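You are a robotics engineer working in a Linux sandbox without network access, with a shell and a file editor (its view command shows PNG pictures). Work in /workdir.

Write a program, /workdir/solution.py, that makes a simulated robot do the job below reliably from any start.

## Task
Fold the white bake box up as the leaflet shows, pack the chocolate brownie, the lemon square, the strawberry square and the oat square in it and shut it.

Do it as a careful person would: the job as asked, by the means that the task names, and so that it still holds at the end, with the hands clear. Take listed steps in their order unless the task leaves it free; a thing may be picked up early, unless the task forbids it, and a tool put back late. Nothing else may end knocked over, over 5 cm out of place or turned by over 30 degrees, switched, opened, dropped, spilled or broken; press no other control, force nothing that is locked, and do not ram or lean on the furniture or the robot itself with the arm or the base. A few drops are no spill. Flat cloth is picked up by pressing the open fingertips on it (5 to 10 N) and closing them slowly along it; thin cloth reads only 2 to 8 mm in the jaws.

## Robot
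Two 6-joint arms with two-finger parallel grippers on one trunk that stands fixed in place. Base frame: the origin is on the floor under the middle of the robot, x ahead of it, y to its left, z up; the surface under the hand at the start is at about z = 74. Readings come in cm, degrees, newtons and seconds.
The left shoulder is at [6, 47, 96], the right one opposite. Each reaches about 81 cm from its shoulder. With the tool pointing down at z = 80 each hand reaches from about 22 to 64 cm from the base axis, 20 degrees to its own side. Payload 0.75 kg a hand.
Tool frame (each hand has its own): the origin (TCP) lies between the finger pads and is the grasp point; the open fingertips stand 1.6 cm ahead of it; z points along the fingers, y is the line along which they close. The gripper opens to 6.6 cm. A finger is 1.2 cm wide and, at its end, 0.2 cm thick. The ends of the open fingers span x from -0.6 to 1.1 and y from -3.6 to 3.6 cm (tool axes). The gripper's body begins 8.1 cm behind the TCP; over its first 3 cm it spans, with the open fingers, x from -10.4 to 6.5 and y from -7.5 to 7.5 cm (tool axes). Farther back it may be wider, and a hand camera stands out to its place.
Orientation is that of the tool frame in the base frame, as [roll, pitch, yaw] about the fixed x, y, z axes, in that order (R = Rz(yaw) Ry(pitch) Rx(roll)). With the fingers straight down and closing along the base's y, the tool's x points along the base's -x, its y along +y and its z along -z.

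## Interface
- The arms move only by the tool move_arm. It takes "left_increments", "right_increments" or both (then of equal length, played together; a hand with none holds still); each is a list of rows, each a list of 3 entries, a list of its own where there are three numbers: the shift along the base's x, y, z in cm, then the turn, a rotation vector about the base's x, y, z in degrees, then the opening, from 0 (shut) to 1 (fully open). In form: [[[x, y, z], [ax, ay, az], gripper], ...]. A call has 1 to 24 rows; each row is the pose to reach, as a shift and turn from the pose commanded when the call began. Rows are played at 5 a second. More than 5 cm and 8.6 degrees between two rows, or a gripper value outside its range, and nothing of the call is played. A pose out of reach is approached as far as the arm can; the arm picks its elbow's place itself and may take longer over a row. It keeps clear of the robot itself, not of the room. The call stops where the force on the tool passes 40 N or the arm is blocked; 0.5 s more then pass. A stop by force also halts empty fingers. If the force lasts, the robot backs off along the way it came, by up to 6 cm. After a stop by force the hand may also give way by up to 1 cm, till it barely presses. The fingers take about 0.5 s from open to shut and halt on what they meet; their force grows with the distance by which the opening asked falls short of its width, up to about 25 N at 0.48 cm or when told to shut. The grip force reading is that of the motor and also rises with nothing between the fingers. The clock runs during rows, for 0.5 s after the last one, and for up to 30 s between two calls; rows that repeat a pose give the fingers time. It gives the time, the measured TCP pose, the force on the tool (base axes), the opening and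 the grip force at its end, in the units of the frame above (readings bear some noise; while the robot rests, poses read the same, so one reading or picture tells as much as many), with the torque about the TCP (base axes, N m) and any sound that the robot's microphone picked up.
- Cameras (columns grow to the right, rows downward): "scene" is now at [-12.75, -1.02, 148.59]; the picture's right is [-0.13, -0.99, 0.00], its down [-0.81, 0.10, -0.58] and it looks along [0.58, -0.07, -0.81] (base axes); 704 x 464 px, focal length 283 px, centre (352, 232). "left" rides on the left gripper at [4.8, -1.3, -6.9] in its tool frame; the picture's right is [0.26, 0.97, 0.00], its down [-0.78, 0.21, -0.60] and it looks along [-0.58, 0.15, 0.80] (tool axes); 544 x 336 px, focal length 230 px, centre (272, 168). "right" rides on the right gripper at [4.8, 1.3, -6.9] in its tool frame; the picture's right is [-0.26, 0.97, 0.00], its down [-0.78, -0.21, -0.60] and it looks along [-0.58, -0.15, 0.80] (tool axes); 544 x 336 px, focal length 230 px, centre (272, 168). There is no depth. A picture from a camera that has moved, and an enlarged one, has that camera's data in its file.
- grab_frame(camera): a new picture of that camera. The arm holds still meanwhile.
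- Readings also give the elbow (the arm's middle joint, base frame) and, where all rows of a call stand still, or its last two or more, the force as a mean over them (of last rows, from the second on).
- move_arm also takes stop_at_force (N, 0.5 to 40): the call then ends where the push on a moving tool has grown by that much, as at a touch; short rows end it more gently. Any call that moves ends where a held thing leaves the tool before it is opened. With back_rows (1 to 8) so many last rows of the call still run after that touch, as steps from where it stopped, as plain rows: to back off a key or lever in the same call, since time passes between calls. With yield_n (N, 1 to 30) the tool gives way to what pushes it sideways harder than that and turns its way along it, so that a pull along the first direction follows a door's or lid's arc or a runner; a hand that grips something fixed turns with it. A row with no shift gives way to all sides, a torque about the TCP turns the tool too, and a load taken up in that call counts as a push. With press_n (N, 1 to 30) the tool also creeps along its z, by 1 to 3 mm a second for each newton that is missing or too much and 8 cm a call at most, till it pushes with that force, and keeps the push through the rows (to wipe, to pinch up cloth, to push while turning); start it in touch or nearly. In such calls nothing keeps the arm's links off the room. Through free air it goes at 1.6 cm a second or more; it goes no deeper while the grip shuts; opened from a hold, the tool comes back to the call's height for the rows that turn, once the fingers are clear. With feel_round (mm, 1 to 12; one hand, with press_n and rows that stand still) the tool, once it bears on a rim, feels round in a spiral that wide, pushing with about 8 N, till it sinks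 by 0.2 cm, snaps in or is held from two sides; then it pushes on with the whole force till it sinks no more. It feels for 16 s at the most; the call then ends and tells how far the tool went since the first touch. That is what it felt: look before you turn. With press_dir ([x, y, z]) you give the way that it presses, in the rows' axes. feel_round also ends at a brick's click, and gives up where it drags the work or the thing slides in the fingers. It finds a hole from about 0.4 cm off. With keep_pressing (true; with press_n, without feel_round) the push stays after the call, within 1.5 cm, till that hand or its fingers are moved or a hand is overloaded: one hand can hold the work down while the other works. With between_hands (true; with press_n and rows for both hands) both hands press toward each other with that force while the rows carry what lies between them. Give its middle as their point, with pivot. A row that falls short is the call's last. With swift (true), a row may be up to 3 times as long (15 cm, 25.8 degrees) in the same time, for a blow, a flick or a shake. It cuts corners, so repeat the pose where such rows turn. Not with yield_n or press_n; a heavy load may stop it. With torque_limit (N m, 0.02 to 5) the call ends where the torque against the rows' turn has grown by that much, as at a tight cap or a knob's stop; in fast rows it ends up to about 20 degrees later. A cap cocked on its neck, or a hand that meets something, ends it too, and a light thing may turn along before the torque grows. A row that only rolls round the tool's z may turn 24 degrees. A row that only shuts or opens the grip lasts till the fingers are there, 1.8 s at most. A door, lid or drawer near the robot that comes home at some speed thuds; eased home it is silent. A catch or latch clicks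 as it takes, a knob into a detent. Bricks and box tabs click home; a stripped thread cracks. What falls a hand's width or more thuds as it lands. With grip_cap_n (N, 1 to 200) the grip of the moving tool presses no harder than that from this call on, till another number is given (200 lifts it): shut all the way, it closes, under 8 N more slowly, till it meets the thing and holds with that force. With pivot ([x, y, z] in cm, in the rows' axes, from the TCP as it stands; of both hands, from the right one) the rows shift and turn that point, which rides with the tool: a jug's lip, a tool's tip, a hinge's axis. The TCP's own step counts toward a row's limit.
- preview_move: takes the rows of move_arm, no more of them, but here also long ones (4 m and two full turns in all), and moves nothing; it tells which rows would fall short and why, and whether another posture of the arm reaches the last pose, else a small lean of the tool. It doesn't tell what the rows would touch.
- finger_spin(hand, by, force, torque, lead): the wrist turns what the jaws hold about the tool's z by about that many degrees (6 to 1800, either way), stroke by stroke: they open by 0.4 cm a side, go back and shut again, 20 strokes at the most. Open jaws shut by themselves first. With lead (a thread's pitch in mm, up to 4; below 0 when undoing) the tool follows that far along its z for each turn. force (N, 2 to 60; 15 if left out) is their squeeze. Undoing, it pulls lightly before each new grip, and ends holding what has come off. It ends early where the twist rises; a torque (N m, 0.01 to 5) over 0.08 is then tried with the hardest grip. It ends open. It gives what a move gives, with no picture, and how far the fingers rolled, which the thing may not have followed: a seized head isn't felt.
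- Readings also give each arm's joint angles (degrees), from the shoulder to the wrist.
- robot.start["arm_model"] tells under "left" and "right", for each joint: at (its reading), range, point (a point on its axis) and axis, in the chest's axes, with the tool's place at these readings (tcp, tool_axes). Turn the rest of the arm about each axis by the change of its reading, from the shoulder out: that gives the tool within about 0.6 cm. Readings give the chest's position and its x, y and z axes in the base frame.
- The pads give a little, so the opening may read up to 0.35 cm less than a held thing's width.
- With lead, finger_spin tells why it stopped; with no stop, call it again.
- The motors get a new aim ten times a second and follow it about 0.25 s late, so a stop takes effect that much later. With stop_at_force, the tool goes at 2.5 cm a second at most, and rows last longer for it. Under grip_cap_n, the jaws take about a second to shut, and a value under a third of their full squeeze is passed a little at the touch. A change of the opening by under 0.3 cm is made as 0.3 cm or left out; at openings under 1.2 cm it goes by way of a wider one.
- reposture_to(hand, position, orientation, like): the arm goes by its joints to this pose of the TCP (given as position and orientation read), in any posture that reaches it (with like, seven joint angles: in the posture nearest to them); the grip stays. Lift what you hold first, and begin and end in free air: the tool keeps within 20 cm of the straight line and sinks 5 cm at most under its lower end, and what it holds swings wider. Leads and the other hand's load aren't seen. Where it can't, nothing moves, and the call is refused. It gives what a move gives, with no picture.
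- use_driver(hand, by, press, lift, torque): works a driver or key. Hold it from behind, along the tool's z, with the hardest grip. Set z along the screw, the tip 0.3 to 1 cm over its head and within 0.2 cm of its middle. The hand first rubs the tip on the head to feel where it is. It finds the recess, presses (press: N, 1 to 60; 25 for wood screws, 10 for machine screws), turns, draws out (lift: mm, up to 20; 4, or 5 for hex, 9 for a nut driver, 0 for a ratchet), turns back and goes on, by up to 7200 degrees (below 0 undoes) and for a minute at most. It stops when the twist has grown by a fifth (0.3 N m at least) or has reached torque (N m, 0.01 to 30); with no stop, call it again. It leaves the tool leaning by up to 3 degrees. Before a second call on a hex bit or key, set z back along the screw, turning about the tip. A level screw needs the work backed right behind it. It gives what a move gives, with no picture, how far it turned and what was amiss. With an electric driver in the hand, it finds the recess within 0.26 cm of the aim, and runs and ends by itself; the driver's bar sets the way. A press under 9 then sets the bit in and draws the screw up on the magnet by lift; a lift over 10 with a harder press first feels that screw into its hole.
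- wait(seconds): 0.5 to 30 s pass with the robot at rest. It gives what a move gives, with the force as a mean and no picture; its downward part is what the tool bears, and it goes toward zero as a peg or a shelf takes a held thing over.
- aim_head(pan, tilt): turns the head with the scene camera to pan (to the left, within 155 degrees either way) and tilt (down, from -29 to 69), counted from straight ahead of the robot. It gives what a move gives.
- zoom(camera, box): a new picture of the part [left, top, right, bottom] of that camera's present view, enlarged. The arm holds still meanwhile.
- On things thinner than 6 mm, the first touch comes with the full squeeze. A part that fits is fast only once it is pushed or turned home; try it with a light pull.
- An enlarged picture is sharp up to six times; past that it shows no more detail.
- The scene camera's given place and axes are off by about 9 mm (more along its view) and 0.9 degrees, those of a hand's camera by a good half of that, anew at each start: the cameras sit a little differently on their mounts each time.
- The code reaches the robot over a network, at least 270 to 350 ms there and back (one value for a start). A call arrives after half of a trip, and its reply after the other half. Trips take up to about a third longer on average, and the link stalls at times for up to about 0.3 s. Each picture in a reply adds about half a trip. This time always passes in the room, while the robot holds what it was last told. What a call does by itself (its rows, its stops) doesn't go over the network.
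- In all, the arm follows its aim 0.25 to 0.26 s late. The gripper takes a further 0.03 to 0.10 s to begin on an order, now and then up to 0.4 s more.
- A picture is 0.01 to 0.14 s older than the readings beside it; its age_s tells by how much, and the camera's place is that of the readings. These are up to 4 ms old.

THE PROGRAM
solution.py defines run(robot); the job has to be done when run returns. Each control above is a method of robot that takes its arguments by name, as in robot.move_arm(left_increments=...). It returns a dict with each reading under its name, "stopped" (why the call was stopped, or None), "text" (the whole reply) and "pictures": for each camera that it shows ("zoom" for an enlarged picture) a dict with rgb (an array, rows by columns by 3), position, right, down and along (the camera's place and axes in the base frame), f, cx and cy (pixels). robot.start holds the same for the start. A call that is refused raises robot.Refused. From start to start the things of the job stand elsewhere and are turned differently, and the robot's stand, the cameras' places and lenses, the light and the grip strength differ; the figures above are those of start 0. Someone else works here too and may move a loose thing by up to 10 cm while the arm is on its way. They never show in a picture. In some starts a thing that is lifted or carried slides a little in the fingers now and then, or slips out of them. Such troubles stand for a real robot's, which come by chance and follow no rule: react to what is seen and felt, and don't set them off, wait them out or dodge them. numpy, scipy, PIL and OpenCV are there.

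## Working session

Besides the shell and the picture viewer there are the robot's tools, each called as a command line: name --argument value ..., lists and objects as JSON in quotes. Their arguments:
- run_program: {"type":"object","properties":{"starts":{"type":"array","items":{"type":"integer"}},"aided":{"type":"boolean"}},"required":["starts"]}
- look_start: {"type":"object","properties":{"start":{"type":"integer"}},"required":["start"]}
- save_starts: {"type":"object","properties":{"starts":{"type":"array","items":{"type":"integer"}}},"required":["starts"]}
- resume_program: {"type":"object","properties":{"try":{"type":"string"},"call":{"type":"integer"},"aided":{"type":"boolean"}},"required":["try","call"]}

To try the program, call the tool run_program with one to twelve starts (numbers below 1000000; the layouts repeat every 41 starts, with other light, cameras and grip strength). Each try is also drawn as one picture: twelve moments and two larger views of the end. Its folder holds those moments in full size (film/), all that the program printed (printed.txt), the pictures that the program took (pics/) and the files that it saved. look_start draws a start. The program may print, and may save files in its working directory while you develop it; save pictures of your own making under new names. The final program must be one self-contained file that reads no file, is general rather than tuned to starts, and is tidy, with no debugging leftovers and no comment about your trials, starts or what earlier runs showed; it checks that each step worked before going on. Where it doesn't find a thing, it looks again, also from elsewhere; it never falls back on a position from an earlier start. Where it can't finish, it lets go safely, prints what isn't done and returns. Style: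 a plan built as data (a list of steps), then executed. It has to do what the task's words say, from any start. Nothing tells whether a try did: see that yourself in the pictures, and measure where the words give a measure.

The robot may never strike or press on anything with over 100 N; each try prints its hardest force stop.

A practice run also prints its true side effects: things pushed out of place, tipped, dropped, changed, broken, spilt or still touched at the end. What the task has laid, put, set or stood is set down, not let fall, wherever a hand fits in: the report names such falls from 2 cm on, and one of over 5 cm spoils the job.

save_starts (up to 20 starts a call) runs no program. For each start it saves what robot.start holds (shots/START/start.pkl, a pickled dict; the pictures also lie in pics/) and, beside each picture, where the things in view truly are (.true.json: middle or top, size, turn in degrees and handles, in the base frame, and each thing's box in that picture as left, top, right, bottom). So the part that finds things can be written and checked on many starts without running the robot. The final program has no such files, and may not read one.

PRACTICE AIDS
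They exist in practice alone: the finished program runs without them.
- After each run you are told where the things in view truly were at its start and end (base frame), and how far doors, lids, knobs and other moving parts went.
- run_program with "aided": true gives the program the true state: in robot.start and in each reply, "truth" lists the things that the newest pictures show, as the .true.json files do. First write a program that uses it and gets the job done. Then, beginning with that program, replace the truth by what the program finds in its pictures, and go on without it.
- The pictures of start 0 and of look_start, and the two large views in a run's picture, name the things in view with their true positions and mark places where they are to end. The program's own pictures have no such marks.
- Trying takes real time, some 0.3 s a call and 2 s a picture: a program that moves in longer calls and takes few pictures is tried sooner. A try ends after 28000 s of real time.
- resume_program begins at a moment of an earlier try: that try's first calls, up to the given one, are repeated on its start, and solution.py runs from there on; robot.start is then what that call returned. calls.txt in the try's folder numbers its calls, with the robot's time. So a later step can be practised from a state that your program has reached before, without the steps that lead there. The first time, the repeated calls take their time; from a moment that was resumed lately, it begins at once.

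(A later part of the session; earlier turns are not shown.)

run_program --starts '[1,14,8,3,12,16]' --aided true

```text
start 1: the program ran to its end; ended at 2018 s after 822 calls; force stops 5, the hardest at 78 N; side effects: none; picture: runs/089_start1/film.png
truly, at the start (base frame, cm): white bake box middle [36.7, 26.0, 74.1], turned -16.0 degrees; chocolate brownie middle [32.9, -25.0, 76.2], turned -16.0 degrees; white bake box inside top [36.7, 26.2, 74.3], turned -16.0 degrees; lemon square middle [34.9, -17.0, 76.2], turned -23.0 degrees; strawberry square middle [38.4, -9.6, 76.2], turned -17.0 degrees; oat square middle [40.3, -1.6, 76.2], turned -21.0 degrees; white bake box wall top middle [32.9, 12.6, 74.1], turned to -0.0 degrees (shut 90.0, open 0.0); white bake box front wall middle [33.7, 15.3, 74.1], turned to -0.0 degrees (shut 90.0, open 0.0); white bake box inner wall middle [32.2, 10.0, 74.1], turned to 0.0 degrees (shut 90.0, open 0.0); slate board middle [36.6, -13.3, 74.6], turned -19.0 degrees; white bake box left front ear middle [23.4, 18.1, 74.1], turned to -0.0 degrees (shut 90.0, open 0.0); white bake box right front ear middle [43.8, 12.3, 74.1], turned to -0.0 degrees (shut 90.0, open 0.0); white bake box left side middle [26.5, 28.9, 74.1], turned to 0.0 degrees (shut 90.0, open 0.0); white bake box right side middle [46.9, 23.2, 74.1], turned to 0.0 degrees (shut 90.0, open 0.0); white bake box back wall middle [39.7, 36.8, 74.1], turned to -0.0 degrees (shut 90.0, open 0.0); white bake box left back ear middle [29.5, 39.6, 74.1], turned to 0.0 degrees (shut 90.0, open 0.0)
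truly, at the end (base frame, cm): white bake box middle [32.0, 15.0, 74.2], turned 4.0 degrees; chocolate brownie middle [32.9, -25.0, 76.2], turned -16.0 degrees; white bake box inside top [32.0, 15.1, 74.3], turned 4.0 degrees; lemon square middle [34.9, -17.0, 76.2], turned -23.0 degrees; strawberry square middle [38.4, -9.6, 76.2], turned -17.0 degrees; oat square middle [40.3, -1.6, 76.2], turned -21.0 degrees; white bake box lid flap middle [30.2, 41.9, 85.3], turned to 56.1 degrees (shut 90.0, open 0.0); white bake box left lid wing middle [23.2, 33.9, 80.5], turned to 95.2 degrees (shut 90.0, open 0.0); white bake box lid middle [30.7, 35.2, 78.7], turned to 35.0 degrees (shut 90.0, open 0.0); cutlery cup middle [42.7, -73.0, 79.0], turned -90.0 degrees; white bake box right lid wing middle [38.2, 34.9, 80.5], turned to 95.9 degrees (shut 90.0, open 0.0); white bake box back wall middle [31.3, 26.1, 74.2], turned to -1.1 degrees (shut 90.0, open 0.0); white bake box left back ear middle [26.0, 22.8, 76.7], turned to 90.9 degrees (shut 90.0, open 0.0)
truly, parts that move: white bake box wall top turns from 90 (shut) to 0 (open) degrees: -0 at the start, -0.2 to 81 on the way, 79.4 at the end; white bake box front wall turns from 90 (shut) to 0 (open) degrees: -0 at the start, -2.5 to 97.1 on the way, 89.5 at the end; white bake box inner wall turns from 90 (shut) to 0 (open) degrees: 0 at the start, 0 to 151.9 on the way, 99.6 at the end; white bake box left front ear turns from 90 (shut) to 0 (open) degrees: -0 at the start, -13.1 to 157.5 on the way, 89.6 at the end; white bake box right front ear turns from 90 (shut) to 0 (open) degrees: -0 at the start, -13.4 to 158.1 on the way, 89.6 at the end; white bake box left side turns from 90 (shut) to 0 (open) degrees: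 0 at the start, 0 to 142.6 on the way, 88.7 at the end; white bake box right side turns from 90 (shut) to 0 (open) degrees: 0 at the start, 0 to 143 on the way, 88.7 at the end; white bake box back wall turns from 90 (shut) to 0 (open) degrees: -0 at the start, -1.7 to 0.1 on the way, -1.1 at the end
stand the left side up: a move ended early (out of reach)
raise the back wall: a move ended early (stopped in row 21 (left hand): the force on the tool passed its limit at 63 N (the readings are from after the stop); the commanded pose is now the measured one)
raise the back wall: a move ended early (stopped in row 21 (left hand): the force on the tool passed its limit at 63 N (the readings are from after the stop); the commanded pose is now the measured one)
raise the back wall: a move ended early (stopped in row 21 (left hand): the force on the tool passed its limit at 61 N (the readings are from after the stop); the commanded pose is now the measured one)
raise the back wall: a move ended early (stopped in row 21 (left hand): the force on the tool passed its limit at 78 N (the readings are from after the stop); the commanded pose is now the measured one)
raise the back wall: a move ended early (stopped in row 21 (left hand): the force on the tool passed its limit at 69 N (the readings are from after the stop); the commanded pose is now the measured one)
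Stopped at 'raise the back wall': its tries are used up. Not done: raise the back wall; pack the cakes; shut the lid; press the lid home.

start 14: the program ran to its end; ended at 2239 s after 894 calls; force stops 5, the hardest at 61 N; side effects: none; picture: runs/089_start14/film.png
truly, at the start (base frame, cm): white bake box middle [45.2, 21.5, 74.1], turned -3.0 degrees; chocolate brownie middle [48.9, -17.6, 76.2], turned 53.0 degrees; white bake box inside top [45.2, 21.7, 74.3], turned -3.0 degrees; lemon square middle [42.1, -12.9, 76.2], turned 46.0 degrees; strawberry square middle [36.3, -7.1, 76.2], turned 52.0 degrees; oat square middle [29.5, -2.4, 76.2], turned 48.0 degrees; slate board middle [39.2, -10.0, 74.6], turned 50.0 degrees; white bake box left front ear middle [34.0, 10.9, 74.1], turned to -0.0 degrees (shut 90.0, open 0.0); white bake box left side middle [34.6, 22.1, 74.1], turned to 0.0 degrees (shut 90.0, open 0.0); white bake box inner wall middle [44.3, 4.9, 74.1], turned to 0.0 degrees (shut 90.0, open 0.0); white bake box front wall middle [44.6, 10.4, 74.1], turned to -0.0 degrees (shut 90.0, open 0.0); white bake box wall top middle [44.4, 7.6, 74.1], turned to -0.0 degrees (shut 90.0, open 0.0); white bake box left back ear middle [35.2, 33.1, 74.1], turned to 0.0 degrees (shut 90.0, open 0.0); white bake box right front ear middle [55.2, 9.7, 74.1], turned to -0.0 degrees (shut 90.0, open 0.0); white bake box back wall middle [45.8, 32.6, 74.1], turned to -0.0 degrees (shut 90.0, open 0.0); white bake box right side middle [55.8, 21.0, 74.1], turned to 0.0 degrees (shut 90.0, open 0.0)
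truly, at the end (base frame, cm): white bake box middle [32.4, 16.0, 74.2], turned 4.0 degrees; chocolate brownie middle [48.9, -17.6, 76.2], turned 53.0 degrees; white bake box inside top [32.4, 16.2, 74.3], turned 4.0 degrees; lemon square middle [42.1, -12.9, 76.2], turned 46.0 degrees; strawberry square middle [36.3, -7.1, 76.2], turned 52.0 degrees; oat square middle [29.5, -2.4, 76.2], turned 48.0 degrees; white bake box lid flap middle [30.4, 42.5, 85.8], turned to 57.3 degrees (shut 90.0, open 0.0); cutlery cup middle [42.7, -63.0, 79.0], turned -90.0 degrees; white bake box left lid wing middle [23.5, 34.7, 80.7], turned to 97.4 degrees (shut 90.0, open 0.0); white bake box lid middle [30.9, 36.1, 79.0], turned to 36.2 degrees (shut 90.0, open 0.0); white bake box right lid wing middle [38.5, 35.8, 80.7], turned to 94.1 degrees (shut 90.0, open 0.0); white bake box back wall middle [31.5, 27.1, 74.2], turned to -0.0 degrees (shut 90.0, open 0.0); white bake box left back ear middle [26.3, 23.9, 76.7], turned to 90.2 degrees (shut 90.0, open 0.0); white bake box right back ear middle [37.2, 24.7, 76.7], turned to 90.6 degrees (shut 90.0, open 0.0)
truly, parts that move: white bake box left front ear turns from 90 (shut) to 0 (open) degrees: -0 at the start, -11.5 to 157.2 on the way, 89.6 at the end; white bake box left side turns from 90 (shut) to 0 (open) degrees: 0 at the start, 0 to 141.8 on the way, 88.8 at the end; white bake box inner wall turns from 90 (shut) to 0 (open) degrees: 0 at the start, 0 to 145.2 on the way, 97.9 at the end; white bake box front wall turns from 90 (shut) to 0 (open) degrees: -0 at the start, -1.9 to 93.8 on the way, 89.5 at the end; white bake box wall top turns from 90 (shut) to 0 (open) degrees: -0 at the start, -0.1 to 82.7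 on the way, 81.2 at the end; white bake box left back ear turns from 90 (shut) to 0 (open) degrees: 0 at the start, -11.7 to 171.5 on the way, 90.2 at the end; white bake box right front ear turns from 90 (shut) to 0 (open) degrees: -0 at the start, -14.3 to 160.5 on the way, 89.6 at the end; white bake box back wall turns from 90 (shut) to 0 (open) degrees: -0 at the start, -1.5 to -0 on the way, -0 at the end
raise the back wall: a move ended early (stopped in row 21 (left hand): the force on the tool passed its limit at 56 N (the readings are from after the stop); the commanded pose is now the measured one)
raise the back wall: a move ended early (stopped in row 21 (left hand): the force on the tool passed its limit at 58 N (the readings are from after the stop); the commanded pose is now the measured one)
raise the back wall: a move ended early (stopped in row 21 (left hand): the force on the tool passed its limit at 58 N (the readings are from after the stop); the commanded pose is now the measured one)
raise the back wall: a move ended early (stopped in row 21 (left hand): the force on the tool passed its limit at 61 N (the readings are from after the stop); the commanded pose is now the measured one)
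raise the back wall: a move ended early (stopped in row 21 (left hand): the force on the tool passed its limit at 58 N (the readings are from after the stop); the commanded pose is now the measured one)
Stopped at 'raise the back wall': its tries are used up. Not done: raise the back wall; pack the cakes; shut the lid; press the lid home.

start 8: the program ran to its end; ended at 2248 s after 947 calls; force stops 1, the hardest at 40 N; side effects: none; picture: runs/089_start8/film.png
truly, at the start (base frame, cm): white bake box middle [40.4, 20.9, 74.1], turned -14.0 degrees; chocolate brownie middle [62.3, -30.2, 76.2], turned 37.0 degrees; white bake box inside top [40.4, 21.1, 74.3], turned -14.0 degrees; lemon square middle [57.0, -23.9, 76.2], turned 30.0 degrees; strawberry square middle [53.0, -16.6, 76.2], turned 36.0 degrees; oat square middle [47.8, -10.3, 76.2], turned 32.0 degrees; white bake box front wall middle [37.8, 10.1, 74.1], turned to -0.0 degrees (shut 90.0, open 0.0); white bake box wall top middle [37.1, 7.4, 74.1], turned to -0.0 degrees (shut 90.0, open 0.0); white bake box left front ear middle [27.4, 12.5, 74.1], turned to -0.0 degrees (shut 90.0, open 0.0); white bake box inner wall middle [36.5, 4.7, 74.1], turned to 0.0 degrees (shut 90.0, open 0.0); white bake box left side middle [30.1, 23.4, 74.1], turned to 0.0 degrees (shut 90.0, open 0.0); white bake box right front ear middle [48.1, 7.5, 74.1], turned to -0.0 degrees (shut 90.0, open 0.0); slate board middle [55.0, -20.2, 74.6], turned 34.0 degrees; white bake box right side middle [50.7, 18.4, 74.1], turned to 0.0 degrees (shut 90.0, open 0.0); white bake box back wall middle [43.0, 31.7, 74.1], turned to -0.0 degrees (shut 90.0, open 0.0); white bake box left back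 ear middle [32.7, 34.2, 74.1], turned to 0.0 degrees (shut 90.0, open 0.0)
truly, at the end (base frame, cm): white bake box middle [39.7, 7.2, 74.1], turned 0.0 degrees; chocolate brownie middle [62.3, -30.2, 76.2], turned 37.0 degrees; white bake box inside top [39.7, 7.4, 74.3], turned 0.0 degrees; lemon square middle [43.0, 4.4, 75.3], turned 179.0 degrees; strawberry square middle [53.0, -16.6, 76.2], turned 36.0 degrees; oat square middle [47.8, -10.3, 76.2], turned 32.0 degrees; white bake box lid flap middle [39.7, 22.2, 94.3], turned to 53.9 degrees (shut 90.0, open 0.0); cutlery cup middle [47.7, -78.0, 79.0], turned -90.0 degrees; white bake box left lid wing middle [32.2, 20.0, 85.5], turned to 94.9 degrees (shut 90.0, open 0.0); white bake box lid middle [39.7, 21.8, 84.8], turned to 43.9 degrees (shut 90.0, open 0.0)
truly, parts that move: white bake box front wall turns from 90 (shut) to 0 (open) degrees: -0 at the start, -2.5 to 90.8 on the way, 89.5 at the end; white bake box wall top turns from 90 (shut) to 0 (open) degrees: -0 at the start, -0.1 to 82.5 on the way, 81.3 at the end; white bake box left front ear turns from 90 (shut) to 0 (open) degrees: -0 at the start, -16 to 158.4 on the way, 89.6 at the end; white bake box inner wall turns from 90 (shut) to 0 (open) degrees: 0 at the start, 0 to 149 on the way, 97.7 at the end; white bake box left side turns from 90 (shut) to 0 (open) degrees: 0 at the start, 0 to 143.7 on the way, 88.8 at the end; white bake box right front ear turns from 90 (shut) to 0 (open) degrees: -0 at the start, -15.8 to 158.7 on the way, 89.6 at the end; white bake box right side turns from 90 (shut) to 0 (open) degrees: 0 at the start, 0 to 143.9 on the way, 88.8 at the end; white bake box back wall turns from 90 (shut)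 to 0 (open) degrees: -0 at the start, -1.6 to 33.7 on the way, 33.4 at the end
pack the cakes: a cake is not where it was
pack the cakes: a cake is not where it was
pack the cakes: a cake is not where it was
pack the cakes: a cake is not where it was
pack the cakes: a cake is not where it was
pack the cakes: a cake is not where it was
pack the cakes: a cake is not where it was
pack the cakes: a cake is not where it was
pack the cakes: a cake is not where it was
pack the cakes: a cake is not where it was
pack the cakes: a cake is not where it was
pack the cakes: a cake is not where it was
pack the cakes: a cake is not where it was
Stopped at 'pack the cakes': its tries are used up. Not done: pack the cakes; shut the lid; press the lid home.

start 3: the program ran to its end; ended at 2823 s after 1174 calls; force stops 0; side effects: none; picture: runs/089_start3/film.png
truly, at the start (base frame, cm): white bake box middle [47.7, 26.5, 74.1], turned -16.0 degrees; chocolate brownie middle [39.0, -22.4, 76.2], turned -13.0 degrees; white bake box inside top [47.7, 26.6, 74.3], turned -16.0 degrees; lemon square middle [40.5, -14.3, 76.2], turned -20.0 degrees; strawberry square middle [43.6, -6.6, 76.2], turned -14.0 degrees; oat square middle [45.2, 1.4, 76.2], turned -18.0 degrees; slate board middle [42.1, -10.5, 74.6], turned -16.0 degrees; white bake box left front ear middle [34.4, 18.5, 74.1], turned to -0.0 degrees (shut 90.0, open 0.0); white bake box inner wall middle [43.1, 10.4, 74.1], turned to 0.0 degrees (shut 90.0, open 0.0); white bake box wall top middle [43.9, 13.1, 74.1], turned to -0.0 degrees (shut 90.0, open 0.0); white bake box front wall middle [44.7, 15.7, 74.1], turned to -0.0 degrees (shut 90.0, open 0.0); white bake box left side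 middle [37.5, 29.4, 74.1], turned to 0.0 degrees (shut 90.0, open 0.0); white bake box right front ear middle [54.8, 12.7, 74.1], turned to -0.0 degrees (shut 90.0, open 0.0); white bake box left back ear middle [40.5, 40.0, 74.1], turned to 0.0 degrees (shut 90.0, open 0.0); white bake box right side middle [57.9, 23.6, 74.1], turned to 0.0 degrees (shut 90.0, open 0.0); white bake box back wall middle [50.7, 37.2, 74.1], turned to -0.0 degrees (shut 90.0, open 0.0)
truly, at the end (base frame, cm): white bake box middle [40.1, 16.5, 74.1], turned -6.0 degrees; chocolate brownie middle [43.1, 13.7, 75.3], turned -94.0 degrees; white bake box inside top [40.1, 16.7, 74.3], turned -6.0 degrees; lemon square middle [37.0, 14.1, 75.3], turned 175.0 degrees; strawberry square middle [37.3, 20.3, 75.3], turned 175.0 degrees; oat square middle [43.8, 20.2, 75.3], turned -5.0 degrees; white bake box left lid wing middle [33.4, 25.1, 85.8], turned to 95.9 degrees (shut 90.0, open 0.0); white bake box lid flap middle [40.7, 22.8, 95.0], turned to 43.9 degrees (shut 90.0, open 0.0); white bake box lid middle [41.0, 26.3, 86.0], turned to 51.4 degrees (shut 90.0, open 0.0); white bake box left back ear middle [35.5, 25.4, 76.6], turned to 88.7 degrees (shut 90.0, open 0.0); cutlery cup middle [57.7, -68.0, 79.0], turned -90.0 degrees; white bake box back wall middle [41.0, 26.7, 76.1], turned to 51.8 degrees (shut 90.0, open 0.0)
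truly, parts that move: white bake box left front ear turns from 90 (shut) to 0 (open) degrees: -0 at the start, -16.1 to 158.6 on the way, 89.6 at the end; white bake box inner wall turns from 90 (shut) to 0 (open) degrees: 0 at the start, -0.2 to 146.6 on the way, 101 at the end; white bake box wall top turns from 90 (shut) to 0 (open) degrees: -0 at the start, -10.7 to 80.7 on the way, 78 at the end; white bake box front wall turns from 90 (shut) to 0 (open) degrees: -0 at the start, -3 to 101.4 on the way, 89.6 at the end; white bake box left side turns from 90 (shut) to 0 (open) degrees: 0 at the start, 0 to 143.8 on the way, 89 at the end; white bake box right front ear turns from 90 (shut) to 0 (open) degrees: -0 at the start, -12.5 to 159.2 on the way, 89.6 at the end; white bake box left back ear turns from 90 (shut) to 0 (open) degrees: 0 at the start, -16.4 to 172 on the way, 88.7 at the end; white bake box right side turns from 90 (shut) to 0 (open) degrees: 0 at the start, -0.1 to 142.5 on the way, 89 at the end
pack the cakes: the box has been moved
Stopped at 'shut the lid': its tries are used up. Not done: shut the lid; press the lid home.

start 12: the program ran to its end; ended at 2614 s after 1136 calls; force stops 4, the hardest at 40 N; side effects: bake oat broken; picture: runs/089_start12/film.png
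truly, at the start (base frame, cm): white bake box middle [39.9, 23.0, 74.1], turned -12.0 degrees; chocolate brownie middle [42.5, -22.9, 76.2], turned -71.0 degrees; white bake box inside top [39.9, 23.1, 74.3], turned -12.0 degrees; lemon square middle [50.2, -19.9, 76.2], turned -78.0 degrees; strawberry square middle [58.3, -18.4, 76.2], turned -72.0 degrees; oat square middle [66.0, -15.5, 76.2], turned -76.0 degrees; slate board middle [54.3, -19.2, 74.6], turned -74.0 degrees; white bake box left front ear middle [27.2, 14.2, 74.1], turned to -0.0 degrees (shut 90.0, open 0.0); white bake box front wall middle [37.6, 12.1, 74.1], turned to -0.0 degrees (shut 90.0, open 0.0); white bake box wall top middle [37.0, 9.4, 74.1], turned to -0.0 degrees (shut 90.0, open 0.0); white bake box inner wall middle [36.4, 6.7, 74.1], turned to 0.0 degrees (shut 90.0, open 0.0); white bake box left side middle [29.5, 25.2, 74.1], turned to 0.0 degrees (shut 90.0, open 0.0); white bake box right front ear middle [47.9, 9.8, 74.1], turned to -0.0 degrees (shut 90.0, open 0.0); white bake box right side middle [50.3, 20.8, 74.1], turned to 0.0 degrees (shut 90.0, open 0.0); white bake box left back ear middle [31.8, 36.0, 74.1], turned to 0.0 degrees (shut 90.0, open 0.0); white bake box back wall middle [42.2, 33.9, 74.1], turned to -0.0 degrees (shut 90.0, open 0.0)
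truly, at the end (base frame, cm): white bake box middle [32.0, 4.3, 74.1], turned 3.0 degrees; chocolate brownie middle [28.7, 7.1, 75.3], turned 2.0 degrees; white bake box inside top [32.0, 4.4, 74.3], turned 3.0 degrees; lemon square middle [35.5, 1.0, 75.3], turned 2.0 degrees; strawberry square middle [29.1, 1.0, 75.3], turned 2.0 degrees; oat square middle [66.0, -14.3, 76.2], turned -83.0 degrees; cutlery cup middle [47.7, -78.0, 79.0], turned -90.0 degrees; white bake box lid flap middle [31.3, 18.7, 94.2], turned to 54.5 degrees (shut 90.0, open 0.0); white bake box lid middle [31.3, 18.6, 84.8], turned to 46.7 degrees (shut 90.0, open 0.0)
truly, parts that move: white bake box left front ear turns from 90 (shut) to 0 (open) degrees: -0 at the start, -9.4 to 159.1 on the way, 89.6 at the end; white bake box front wall turns from 90 (shut) to 0 (open) degrees: -0 at the start, -2.9 to 90.6 on the way, 89.5 at the end; white bake box wall top turns from 90 (shut) to 0 (open) degrees: -0 at the start, -0.2 to 80.6 on the way, 78.8 at the end; white bake box inner wall turns from 90 (shut) to 0 (open) degrees: 0 at the start, 0 to 154.9 on the way, 100.2 at the end; white bake box left side turns from 90 (shut) to 0 (open) degrees: 0 at the start, 0 to 140.7 on the way, 88.7 at the end; white bake box right front ear turns from 90 (shut) to 0 (open) degrees: -0 at the start, -13.9 to 160.1 on the way, 89.6 at the end; white bake box right side turns from 90 (shut) to 0 (open) degrees: 0 at the start, 0 to 143.3 on the way, 88.7 at the end; white bake box left back ear turns from 90 (shut) to 0 (open) degrees: 0 at the start, -9.6 to 171.3 on the way, 90 at the end
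roll the inner wall into its slots: a move ended early (stopped in row 4 (left hand): the force on the tool passed its limit at 40 N (the readings are from after the stop); the commanded pose is now the measured one)
raise the back wall: a move ended early (stopped in row 23 (left hand): the force on the tool passed its limit at 40 N (the readings are from after the stop); the commanded pose is now the measured one)
raise the back wall: a move ended early (stopped in row 23 (left hand): the force on the tool passed its limit at 40 N (the readings are from after the stop); the commanded pose is now the measured one)
pack the cakes: a cake is not where it was
pack the cakes: the grip missed a cake
pack the cakes: the grip missed a cake
pack the cakes: the grip missed a cake
pack the cakes: a cake is not where it was
pack the cakes: the grip missed a cake
pack the cakes: a cake is not where it was
pack the cakes: the grip missed a cake
pack the cakes: a cake is not where it was
pack the cakes: a cake is not where it was
pack the cakes: a cake is not where it was
Stopped at 'pack the cakes': its tries are used up. Not done: pack the cakes; shut the lid; press the lid home.

start 16: the program ran to its end; ended at 1333 s after 543 calls; force stops 2, the hardest at 40 N; side effects: none; picture: runs/089_start16/film.png
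truly, at the start (base frame, cm): white bake box middle [27.0, 19.4, 74.1], turned 11.0 degrees; chocolate brownie middle [54.6, -2.3, 76.2], turned 117.0 degrees; white bake box inside top [27.0, 19.6, 74.3], turned 11.0 degrees; lemon square middle [47.4, -6.3, 76.2], turned 110.0 degrees; strawberry square middle [39.6, -8.8, 76.2], turned 116.0 degrees; oat square middle [32.4, -12.8, 76.2], turned 112.0 degrees; slate board middle [43.5, -7.5, 74.6], turned 114.0 degrees; white bake box right side middle [37.5, 21.4, 74.1], turned to 0.0 degrees (shut 90.0, open 0.0); white bake box front wall middle [29.1, 8.5, 74.1], turned to -0.0 degrees (shut 90.0, open 0.0); white bake box right front ear middle [39.6, 10.4, 74.1], turned to -0.0 degrees (shut 90.0, open 0.0); white bake box wall top middle [29.6, 5.8, 74.1], turned to -0.0 degrees (shut 90.0, open 0.0); white bake box inner wall middle [30.2, 3.1, 74.1], turned to -0.0 degrees (shut 90.0, open 0.0); white bake box back wall middle [24.9, 30.4, 74.1], turned to -0.0 degrees (shut 90.0, open 0.0); white bake box right back ear middle [35.4, 32.3, 74.1], turned to 0.0 degrees (shut 90.0, open 0.0); white bake box lid middle [23.0, 40.8, 74.1], turned to 0.0 degrees (shut 90.0, open 0.0); white bake box right lid wing middle [32.3, 42.9, 74.1], turned to 0.0 degrees (shut 90.0, open 0.0)
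truly, at the end (base frame, cm): white bake box middle [45.9, -6.1, 77.5], turned 6.0 degrees; white bake box inside top [45.9, -5.9, 77.7], turned 6.0 degrees; strawberry square middle [39.6, -8.8, 76.2], turned 116.0 degrees; oat square middle [32.4, -12.8, 76.2], turned 112.0 degrees; cutlery cup middle [42.7, -73.0, 79.0], turned -90.0 degrees
truly, parts that move: white bake box right side turns from 90 (shut) to 0 (open) degrees: 0 at the start, 0 to 143.3 on the way, 83.3 at the end; white bake box front wall turns from 90 (shut) to 0 (open) degrees: -0 at the start, -2.4 to 90.6 on the way, 49.6 at the end; white bake box right front ear turns from 90 (shut) to 0 (open) degrees: -0 at the start, -13.9 to 158.9 on the way, 83.8 at the end; white bake box wall top turns from 90 (shut) to 0 (open) degrees: -0 at the start, -0.1 to 11.9 on the way, 1.5 at the end; white bake box inner wall turns from 90 (shut) to 0 (open) degrees: -0 at the start, -0 to 142.3 on the way, 82.5 at the end; white bake box back wall turns from 90 (shut) to 0 (open) degrees: -0 at the start, -1.7 to 2.3 on the way, -1.6 at the end; white bake box right back ear turns from 90 (shut) to 0 (open) degrees: 0 at the start, -14.2 to 172 on the way, 90.4 at the end; white bake box lid turns from 90 (shut) to 0 (open) degrees: 0 at the start, -0.7 to 0.7 on the way, -0.4 at the end
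roll the inner wall into its slots: a move ended early (stopped in row 4 (left hand): the force on the tool passed its limit at 40 N (the readings are from after the stop); the commanded pose is now the measured one)
Stopped at 'roll the inner wall into its slots': the box was not found. Not done: roll the inner wall into its slots; turn the left lid wing in; turn the right lid wing in; turn the lid flap in; crease the lid; raise the back wall; pack the cakes; shut the lid; press the lid home.
```

```bash
cd /workdir
cat > det.sh <<'E'
#!/bin/bash
awk -v a=$2 -v b=$3 '($1>=a&&$1<=b&&$1!="#"&&$1!="see")||($1=="!!"&&$2>=a&&$2<=b)||($1=="#"&&(($2+0>=a&&$2+0<=b)||($2=="!!"&&$3>=a&&$3<=b)))' /workdir/runs/$1/detail.txt | cut -c1-${4:-140}
E
chmod +x det.sh; grep "^== 1[89]" runs/089_start{1,14,12,8,3}/log.txt; grep -A6 "^== 18" runs/089_start1/log.txt | cut -c1-120; n=$(grep "^== 19" runs/089_start1/log.txt | awk '{print $(NF-1)}'); ./det.sh 089_start1 $((n-8)) $((n+8)); n=$(grep "^== 19" runs/089_start12/log.txt | awk '{print $(NF-1)}'); ./det.sh 089_start12 $n $((n+42))
```

```text
runs/089_start1/log.txt:== 18 crease the lid call 721 t1773
runs/089_start1/log.txt:== 19 raise the back wall call 752 t1854
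runs/089_start14/log.txt:== 18 crease the lid call 790 t1995
runs/089_start14/log.txt:== 19 raise the back wall call 820 t2061
runs/089_start12/log.txt:== 18 crease the lid call 778 t1915
runs/089_start12/log.txt:== 19 raise the back wall call 810 t1994
runs/089_start8/log.txt:== 18 crease the lid call 701 t1767
runs/089_start8/log.txt:== 19 raise the back wall call 723 t1831
runs/089_start3/log.txt:== 18 crease the lid call 786 t1977
runs/089_start3/log.txt:== 19 raise the back wall call 807 t2027
== 18 crease the lid call 721 t1773
  730 see 0.97 at 32.8,14.3,5 box 0.2,0.4,0.5
  739 see 0.95 at 31.8,14.3,3 box 0.2,0.4,0.0
  752 see 0.96  box 0.2,0.4,0.1 fw=87(90) wt=83(80) lid=39 lf=56
== 19 raise the back wall call 752 t1854
  !! 753 stopped in row 21 (left hand): the force on the tool passed its limit at 63 N (the readings are from after the
PRINT raise the back wall: a move ended early (stopped in row 21 (left hand): the force on the tool passed its limit at 
744 bear_down R -0.3,-8.0,5.3 e -0.3,-0.2,-0.3 w6.60 g0 F-2,-1,15 box 0.2,0.4,0.0 
745 travel L -0.2,34.0,6.0 e -0.2,0.0,0.2 w0.00 g7 F1,0,1 box 0.2,0.4,0.0 
747 scoop_lid L -0.5,33.7,0.9 e -0.5,-0.2,0.1 w0.00 g8 F-2,-1,2 box 0.2,0.4,0.0 
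748 home_in L 0.0,34.0,0.8 e 0.0,0.0,-0.0 w0.00 g7 F-3,-1,2 box 0.2,0.4,0.0 
750 scoop_lid L -0.3,29.1,12.3 e -0.3,0.0,0.0 w0.00 g7 F-0,-0,-3 box 0.2,0.4,0.0 lid=38
751 travel L -5.4,44.1,27.0 e 0.1,0.0,0.0 w6.60 g0 F1,0,-3 box 0.2,0.4,0.0 
#   752 see 0.96  box 0.2,0.4,0.1 fw=87(90) wt=83(80) lid=39 lf=56
#   !! 753 stopped in row 21 (left hand): the force on the tool passed its limit at 63 N (the readings are from after the
753 travel L -0.4,31.1,4.3 e 0.0,0.0,0.0 w0.53 g0 F-1,0,6 box 0.2,0.4,1.1 lid=37
754 withdraw L -0.5,35.5,8.5 e -0.2,-0.3,0.5 w1.51 g0 F-1,-2,-3 box 0.2,0.4,1.1 
755 withdraw R 0.2,-10.8,12.3 e 0.4,0.4,1.0 w6.60 g0 F3,4,-1 box 0.2,0.4,1.1 
756 travel L -0.2,35.9,17.7 e 0.1,0.0,0.5 w1.51 g0 F2,1,-2 box 0.2,0.4,1.1 
758 travel L -5.6,44.0,26.8 e -0.1,0.0,-0.2 w6.60 g0 F0,0,-2 box 0.2,0.4,1.1 
759 travel R 0.2,-10.7,18.3 e 0.4,0.4,1.1 w6.60 g0 F-0,-0,-3 box 0.2,0.4,1.1 
#   810 see 0.98  box 0.3,0.5,1.0 wt=83(79) lid=41 lf=54 lfe=86(90) rfe=87(90)
#   !! 811 stopped in row 23 (left hand): the force on the tool passed its limit at 40 N (the readings are from after the
811 travel L -0.2,31.2,4.2 e 0.0,0.0,0.0 w0.00 g0 F-2,2,8 box 0.3,0.5,1.0 
812 withdraw L -0.2,35.7,8.0 e 0.0,-0.2,0.2 w0.00 g0 F-2,-1,-4 box 0.3,0.5,1.0 
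813 withdraw R 0.1,-10.7,12.1 e 0.3,0.4,0.9 w6.60 g0 F3,4,-3 box 0.3,0.5,1.0 
814 travel L -0.1,35.9,18.1 e 0.2,-0.0,0.3 w0.00 g0 F-0,0,-4 box 0.3,0.5,1.0 
816 travel L -5.8,54.4,26.9 e 0.0,0.0,-0.1 w6.55 g0 F1,0,-1 box 0.3,0.5,1.0 
817 travel R 0.1,-10.8,18.7 e 0.3,0.4,0.9 w6.60 g0 F-0,-1,-3 box 0.3,0.5,1.0 
819 travel R -9.6,-61.6,27.1 e 0.2,-0.0,0.1 w6.60 g0 F4,-1,0 box 0.3,0.5,1.0 
#   820 see 0.98  box 0.2,0.4,0.9
821 travel R -0.1,-7.8,9.6 e -0.1,0.0,-0.0 w6.60 g0 F0,0,2 box 0.2,0.4,0.9 
823 hold_down R -0.2,-7.9,6.2 e -0.2,-0.0,-0.0 w6.60 g0 F1,-0,1 box 0.2,0.4,0.9 
824 bear_down R -0.2,-8.1,5.3 e -0.2,-0.2,-0.3 w6.60 g0 F-3,-2,16 box 0.2,0.4,0.9 
#   !! 825 stopped in row 23 (left hand): the force on the tool passed its limit at 40 N (the readings are from after the
825 travel L -0.2,31.1,4.1 e 0.0,0.0,0.0 w0.00 g0 F-1,2,8 box 0.2,0.4,0.9 
826 withdraw L -0.1,35.7,8.0 e 0.1,-0.1,0.2 w0.00 g0 F0,-2,-3 box 0.2,0.5,0.9 
827 withdraw R 0.2,-10.9,12.2 e 0.3,0.4,0.9 w6.60 g0 F4,4,-2 box 0.2,0.5,0.9 
828 travel L -0.0,35.7,17.9 e 0.1,-0.0,0.2 w0.00 g0 F-1,-1,-3 box 0.2,0.5,0.9 
830 travel L -5.7,54.5,27.1 e 0.0,0.1,0.1 w6.55 g0 F-0,0,-2 box 0.2,0.5,0.9 
831 travel R 0.3,-10.9,18.7 e 0.5,0.4,1.0 w6.60 g0 F-0,1,-4 box 0.2,0.5,0.9 
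833 travel R -10.0,-61.6,27.1 e -0.1,-0.0,0.1 w6.60 g0 F3,-2,1 box 0.2,0.5,0.9 
#   834 see 0.98  box 0.2,0.5,0.8
835 travel R -0.1,-7.9,9.5 e -0.1,-0.1,-0.1 w6.60 g0 F1,0,2 box 0.2,0.5,0.8 
837 hold_down R -0.2,-8.0,6.1 e -0.2,-0.1,-0.1 w6.60 g0 F-1,-1,1 box 0.2,0.5,0.8 
838 bear_down R -0.2,-8.1,5.3 e -0.2,-0.2,-0.3 w6.57 g0 F-1,-2,13 box 0.2,0.5,0.8 lfe=91 rfe=91
839 travel L -0.1,31.1,4.1 e -0.1,-0.2,0.5 w0.00 g10 F-8,3,23 box 0.2,0.5,0.8 lfe=90 rfe=90
842 raise_back_wall L -0.1,14.7,0.3 e -0.1,-0.0,-0.2 w0.00 g9 F-3,2,2 box 0.2,0.5,0.8 lfe=91 rfe=91 bw=3 lid=71
843 home_in L -0.0,14.8,0.4 e -0.0,0.0,-0.2 w0.00 g9 F2,-0,-4 box 0.2,0.5,0.8 lid=70
844 raise_back_wall L -0.3,13.6,0.6 e -0.3,-0.4,0.0 w0.00 g10 F-1,5,-1 box 0.2,0.5,0.8 bw=6 lid=72
845 raise_back_wall L -0.2,13.4,1.9 e -0.2,-0.3,0.0 w0.00 g10 F0,0,2 box 0.2,0.5,0.8 lfe=90 rfe=90 bw=21 lid=58
846 raise_back_wall L -0.1,16.1,0.5 e -0.1,-0.1,-0.2 w0.00 g9 F0,-0,2 box 0.2,0.5,0.8 bw=13 lid=53
#   847 see 0.98  box 0.2,0.5,0.8 wt=83(79) bw=13 lid=53 lfe=86(90) rfe=87(90)
848 raise_back_wall L -0.1,20.3,3.1 e -0.1,-0.1,-0.1 w0.00 g10 F2,-2,-4 box 0.3,0.3,0.8 lfe=91 rfe=91 bw=33 lid=47
849 travel L -5.5,54.2,27.1 e 0.1,-0.1,0.1 w6.58 g0 F2,-0,-2 box 0.3,0.3,0.8 
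#   850 see 0.97  box 0.2,0.4,1.0 wt=83(79) bw=32 lid=48 lfe=86(91) rfe=87(91)
851 withdraw R -0.2,-10.9,11.4 e -0.1,0.0,-0.0 w6.60 g0 F4,5,-2 box 0.2,0.4,1.0 lfe=90 rfe=90
```

```bash
cd /workdir && grep -A12 "^== 14" runs/089_start16/log.txt | cut -c1-110; n=$(grep "stopped in row 4 (left" runs/089_start16/log.txt | head -1| awk '{print $2}'); ./det.sh 089_start16 $((n-7)) $((n+16)) 150; grep -A12 "^== 14" runs/089_start12/log.txt | cut -c1-110; n=$(grep "stopped in row 4 (left" runs/089_start12/log.txt | head -1| awk '{print $2}'); ./det.sh 089_start12 $((n-5)) $((n+3))
```

```text
== 14 roll the inner wall into its slots call 488 t1243
  496 see 0.97 at 34.9,15.7,5 box 0.3,0.2,-0.4
  505 see 0.97 at 34.5,14.5,7 box 0.3,0.1,0.2
  !! 519 stopped in row 4 (left hand): the force on the tool passed its limit at 40 N (the readings are from a
PRINT roll the inner wall into its slots: a move ended early (stopped in row 4 (left hand): the force on the t
  529 SEE FAILED  box 11.4,-20.6,-0.8 z77.5 t4 fw=58(50?) wt=33(2?)
  532 SEE FAILED at 47.0,-5.5,8 box -1.1,-0.6,-2.0 z77.5 t4
  543 SEE FAILED at 49.0,-4.5,14 box -3.1,-1.6,-8.0 z77.5 t4
PRINT Stopped at 'roll the inner wall into its slots': the box was not found. Not done: roll the inner wall in
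end call 543 t1379
512 travel R -0.9,-14.8,7.6 e 0.1,-0.2,0.0 w6.61 g0 F0,1,2 box 0.3,0.1,0.2 
514 roll_front R -1.0,-12.7,1.7 e 0.0,-0.1,0.2 w6.61 g0 F-4,-4,2 box 0.3,0.1,0.2 
515 roll_front R -0.9,-9.3,4.3 e 0.2,-0.5,-0.7 w6.61 g0 F3,3,-4 box 0.3,0.1,0.2 rs=82 fw=82 rfe=88 lfe=88 ls=83
516 roll_front R -0.9,-9.2,4.7 e 0.1,-0.4,-0.3 w4.34 g0 F4,4,-2 box 0.3,0.1,0.2 fw=84 lfe=89
517 roll_front R -0.8,-8.8,4.0 e 0.2,-0.2,0.2 w4.34 g1 F-3,-6,4 box 0.3,0.1,0.2 fw=89 rfe=90 iw=85 lfe=90
518 roll_front R -0.7,-8.7,3.1 e 0.2,-0.0,0.3 w4.34 g1 F-4,-7,3 box 0.3,0.1,0.2 fw=90 wt=3 iw=100
#   !! 519 stopped in row 4 (left hand): the force on the tool passed its limit at 40 N (the readings are from after the 
519 roll_front R -0.6,-7.2,3.7 e 0.0,0.0,0.0 w2.97 g4 F-1,-4,5 box 0.4,0.3,0.2 rs=84 fw=91 rfe=91 wt=4 iw=119 lfe=91 ls=84
520 withdraw L 0.6,2.7,7.8 e 0.3,-0.4,0.7 w6.61 g0 F3,-2,-2 box 0.3,0.4,0.2 fw=86 rfe=89 iw=113 lfe=89
521 withdraw R -1.4,-8.4,11.6 e 0.2,0.8,1.5 w4.76 g2 F4,6,-2 box -0.5,-0.2,1.2 z79.2 t12 fw=53 rfe=84 wt=2 iw=106 bw=2 lfe=84
522 travel L 0.5,2.9,9.1 e 0.3,-0.2,0.7 w6.61 g0 F0,1,-3 box -0.5,-0.2,1.2 z79.2 t12 
524 travel L -5.3,44.4,26.8 e 0.0,-0.0,-0.2 w6.61 g0 F3,1,1 box -0.5,-0.3,1.2 z79.3 t12 
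525 travel R -1.4,-8.5,11.7 e 0.2,0.6,1.6 w4.76 g2 F2,3,-2 box -0.5,-0.3,1.2 z79.3 t12 
528 travel R -19.0,-70.7,27.1 e -0.0,0.0,0.1 w6.61 g0 F3,-2,1 box 11.4,-20.6,-0.8 z77.5 t4 fw=50 iw=82
#   529 SEE FAILED  box 11.4,-20.6,-0.8 z77.5 t4 fw=58(50?) wt=33(2?)
#   532 SEE FAILED at 47.0,-5.5,8 box -1.1,-0.6,-2.0 z77.5 t4
533 travel L -7.9,22.7,27.8 e -0.0,-0.2,-0.2 w6.61 g0 F-2,3,-1 box -1.1,-0.6,-2.0 z77.5 t4 rs=83 bw=-2
== 14 roll the inner wall into its slots call 434 t1111
  442 see 0.97 at 35.3,15.4,8 box -0.0,0.5,0.9
  !! 455 stopped in row 4 (left hand): the force on the tool passed its limit at 40 N (the readings are from a
PRINT roll the inner wall into its slots: a move ended early (stopped in row 4 (left hand): the force on the t
  465 see 0.97 at 35.1,17.3,8 box 0.0,0.5,0.7 fw=44(48?) wt=27(2?) iw=67(86?)
  474 see 0.97 at 34.9,14.8,9 box 0.0,0.5,1.2 iw=64(86?)
  498 see 0.80  box 0.0,0.5,1.2 fw=47 wt=21(9?) iw=88(86?) ls=87(81?)
  !! 534 heard: click, click
  542 see 0.97 at 35.0,14.6,8 box 0.0,0.5,0.4 fw=89 wt=83(79?) iw=97(100?) rs=88
== 15 turn the left lid wing in call 542 t1381
  550 see 0.91 at 39.6,15.0,2 box 0.0,0.5,0.8
  !! 561 stopped in row 4 (left hand): the force on the tool passed its limit at 40 N (the readings are from a
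  568 see 0.92 at 40.1,14.9,1 box 0.0,0.5,1.0 llw=19
450 roll_front R -1.0,-12.5,1.9 e 0.1,0.0,0.1 w6.60 g0 F-4,-5,2 box 0.1,0.4,0.9 
451 roll_front R -1.0,-9.3,4.1 e 0.0,-0.5,-0.9 w6.60 g0 F4,4,-4 box 0.1,0.4,0.9 lfe=88 fw=83 rfe=88
452 roll_front R -0.9,-9.0,4.7 e 0.1,-0.2,-0.4 w4.28 g1 F4,5,-2 box 0.1,0.4,0.9 lfe=89 fw=88 rfe=89
453 roll_front R -0.6,-8.9,4.1 e 0.3,-0.1,0.3 w4.60 g1 F-3,-5,2 box 0.1,0.4,0.9 lfe=90 fw=90 iw=81 rfe=90
454 roll_front R -0.7,-8.9,3.1 e 0.3,-0.2,0.3 w4.33 g1 F-3,-7,2 box 0.1,0.4,0.9 wt=2 iw=98 rs=82
#   !! 455 stopped in row 4 (left hand): the force on the tool passed its limit at 40 N (the readings are from after the 
455 roll_front R -0.7,-7.0,3.9 e 0.0,0.0,0.0 w3.83 g2 F0,-0,4 box 0.1,0.5,0.9 wt=5 iw=103 ls=81 rfe=91
456 withdraw L 0.7,2.9,7.7 e 0.4,-0.3,0.6 w6.58 g0 F4,-3,-2 box 0.1,0.5,0.9 iw=104 rfe=90
457 withdraw R -1.4,-8.6,11.7 e 0.3,0.4,1.3 w4.80 g0 F5,6,-2 box -0.2,2.4,0.9 lfe=84 fw=48 wt=2 iw=86 rfe=85
458 travel L 0.5,3.1,9.0 e 0.3,-0.1,0.5 w6.58 g0 F-0,-0,-3 box -0.2,2.4,0.9 
```

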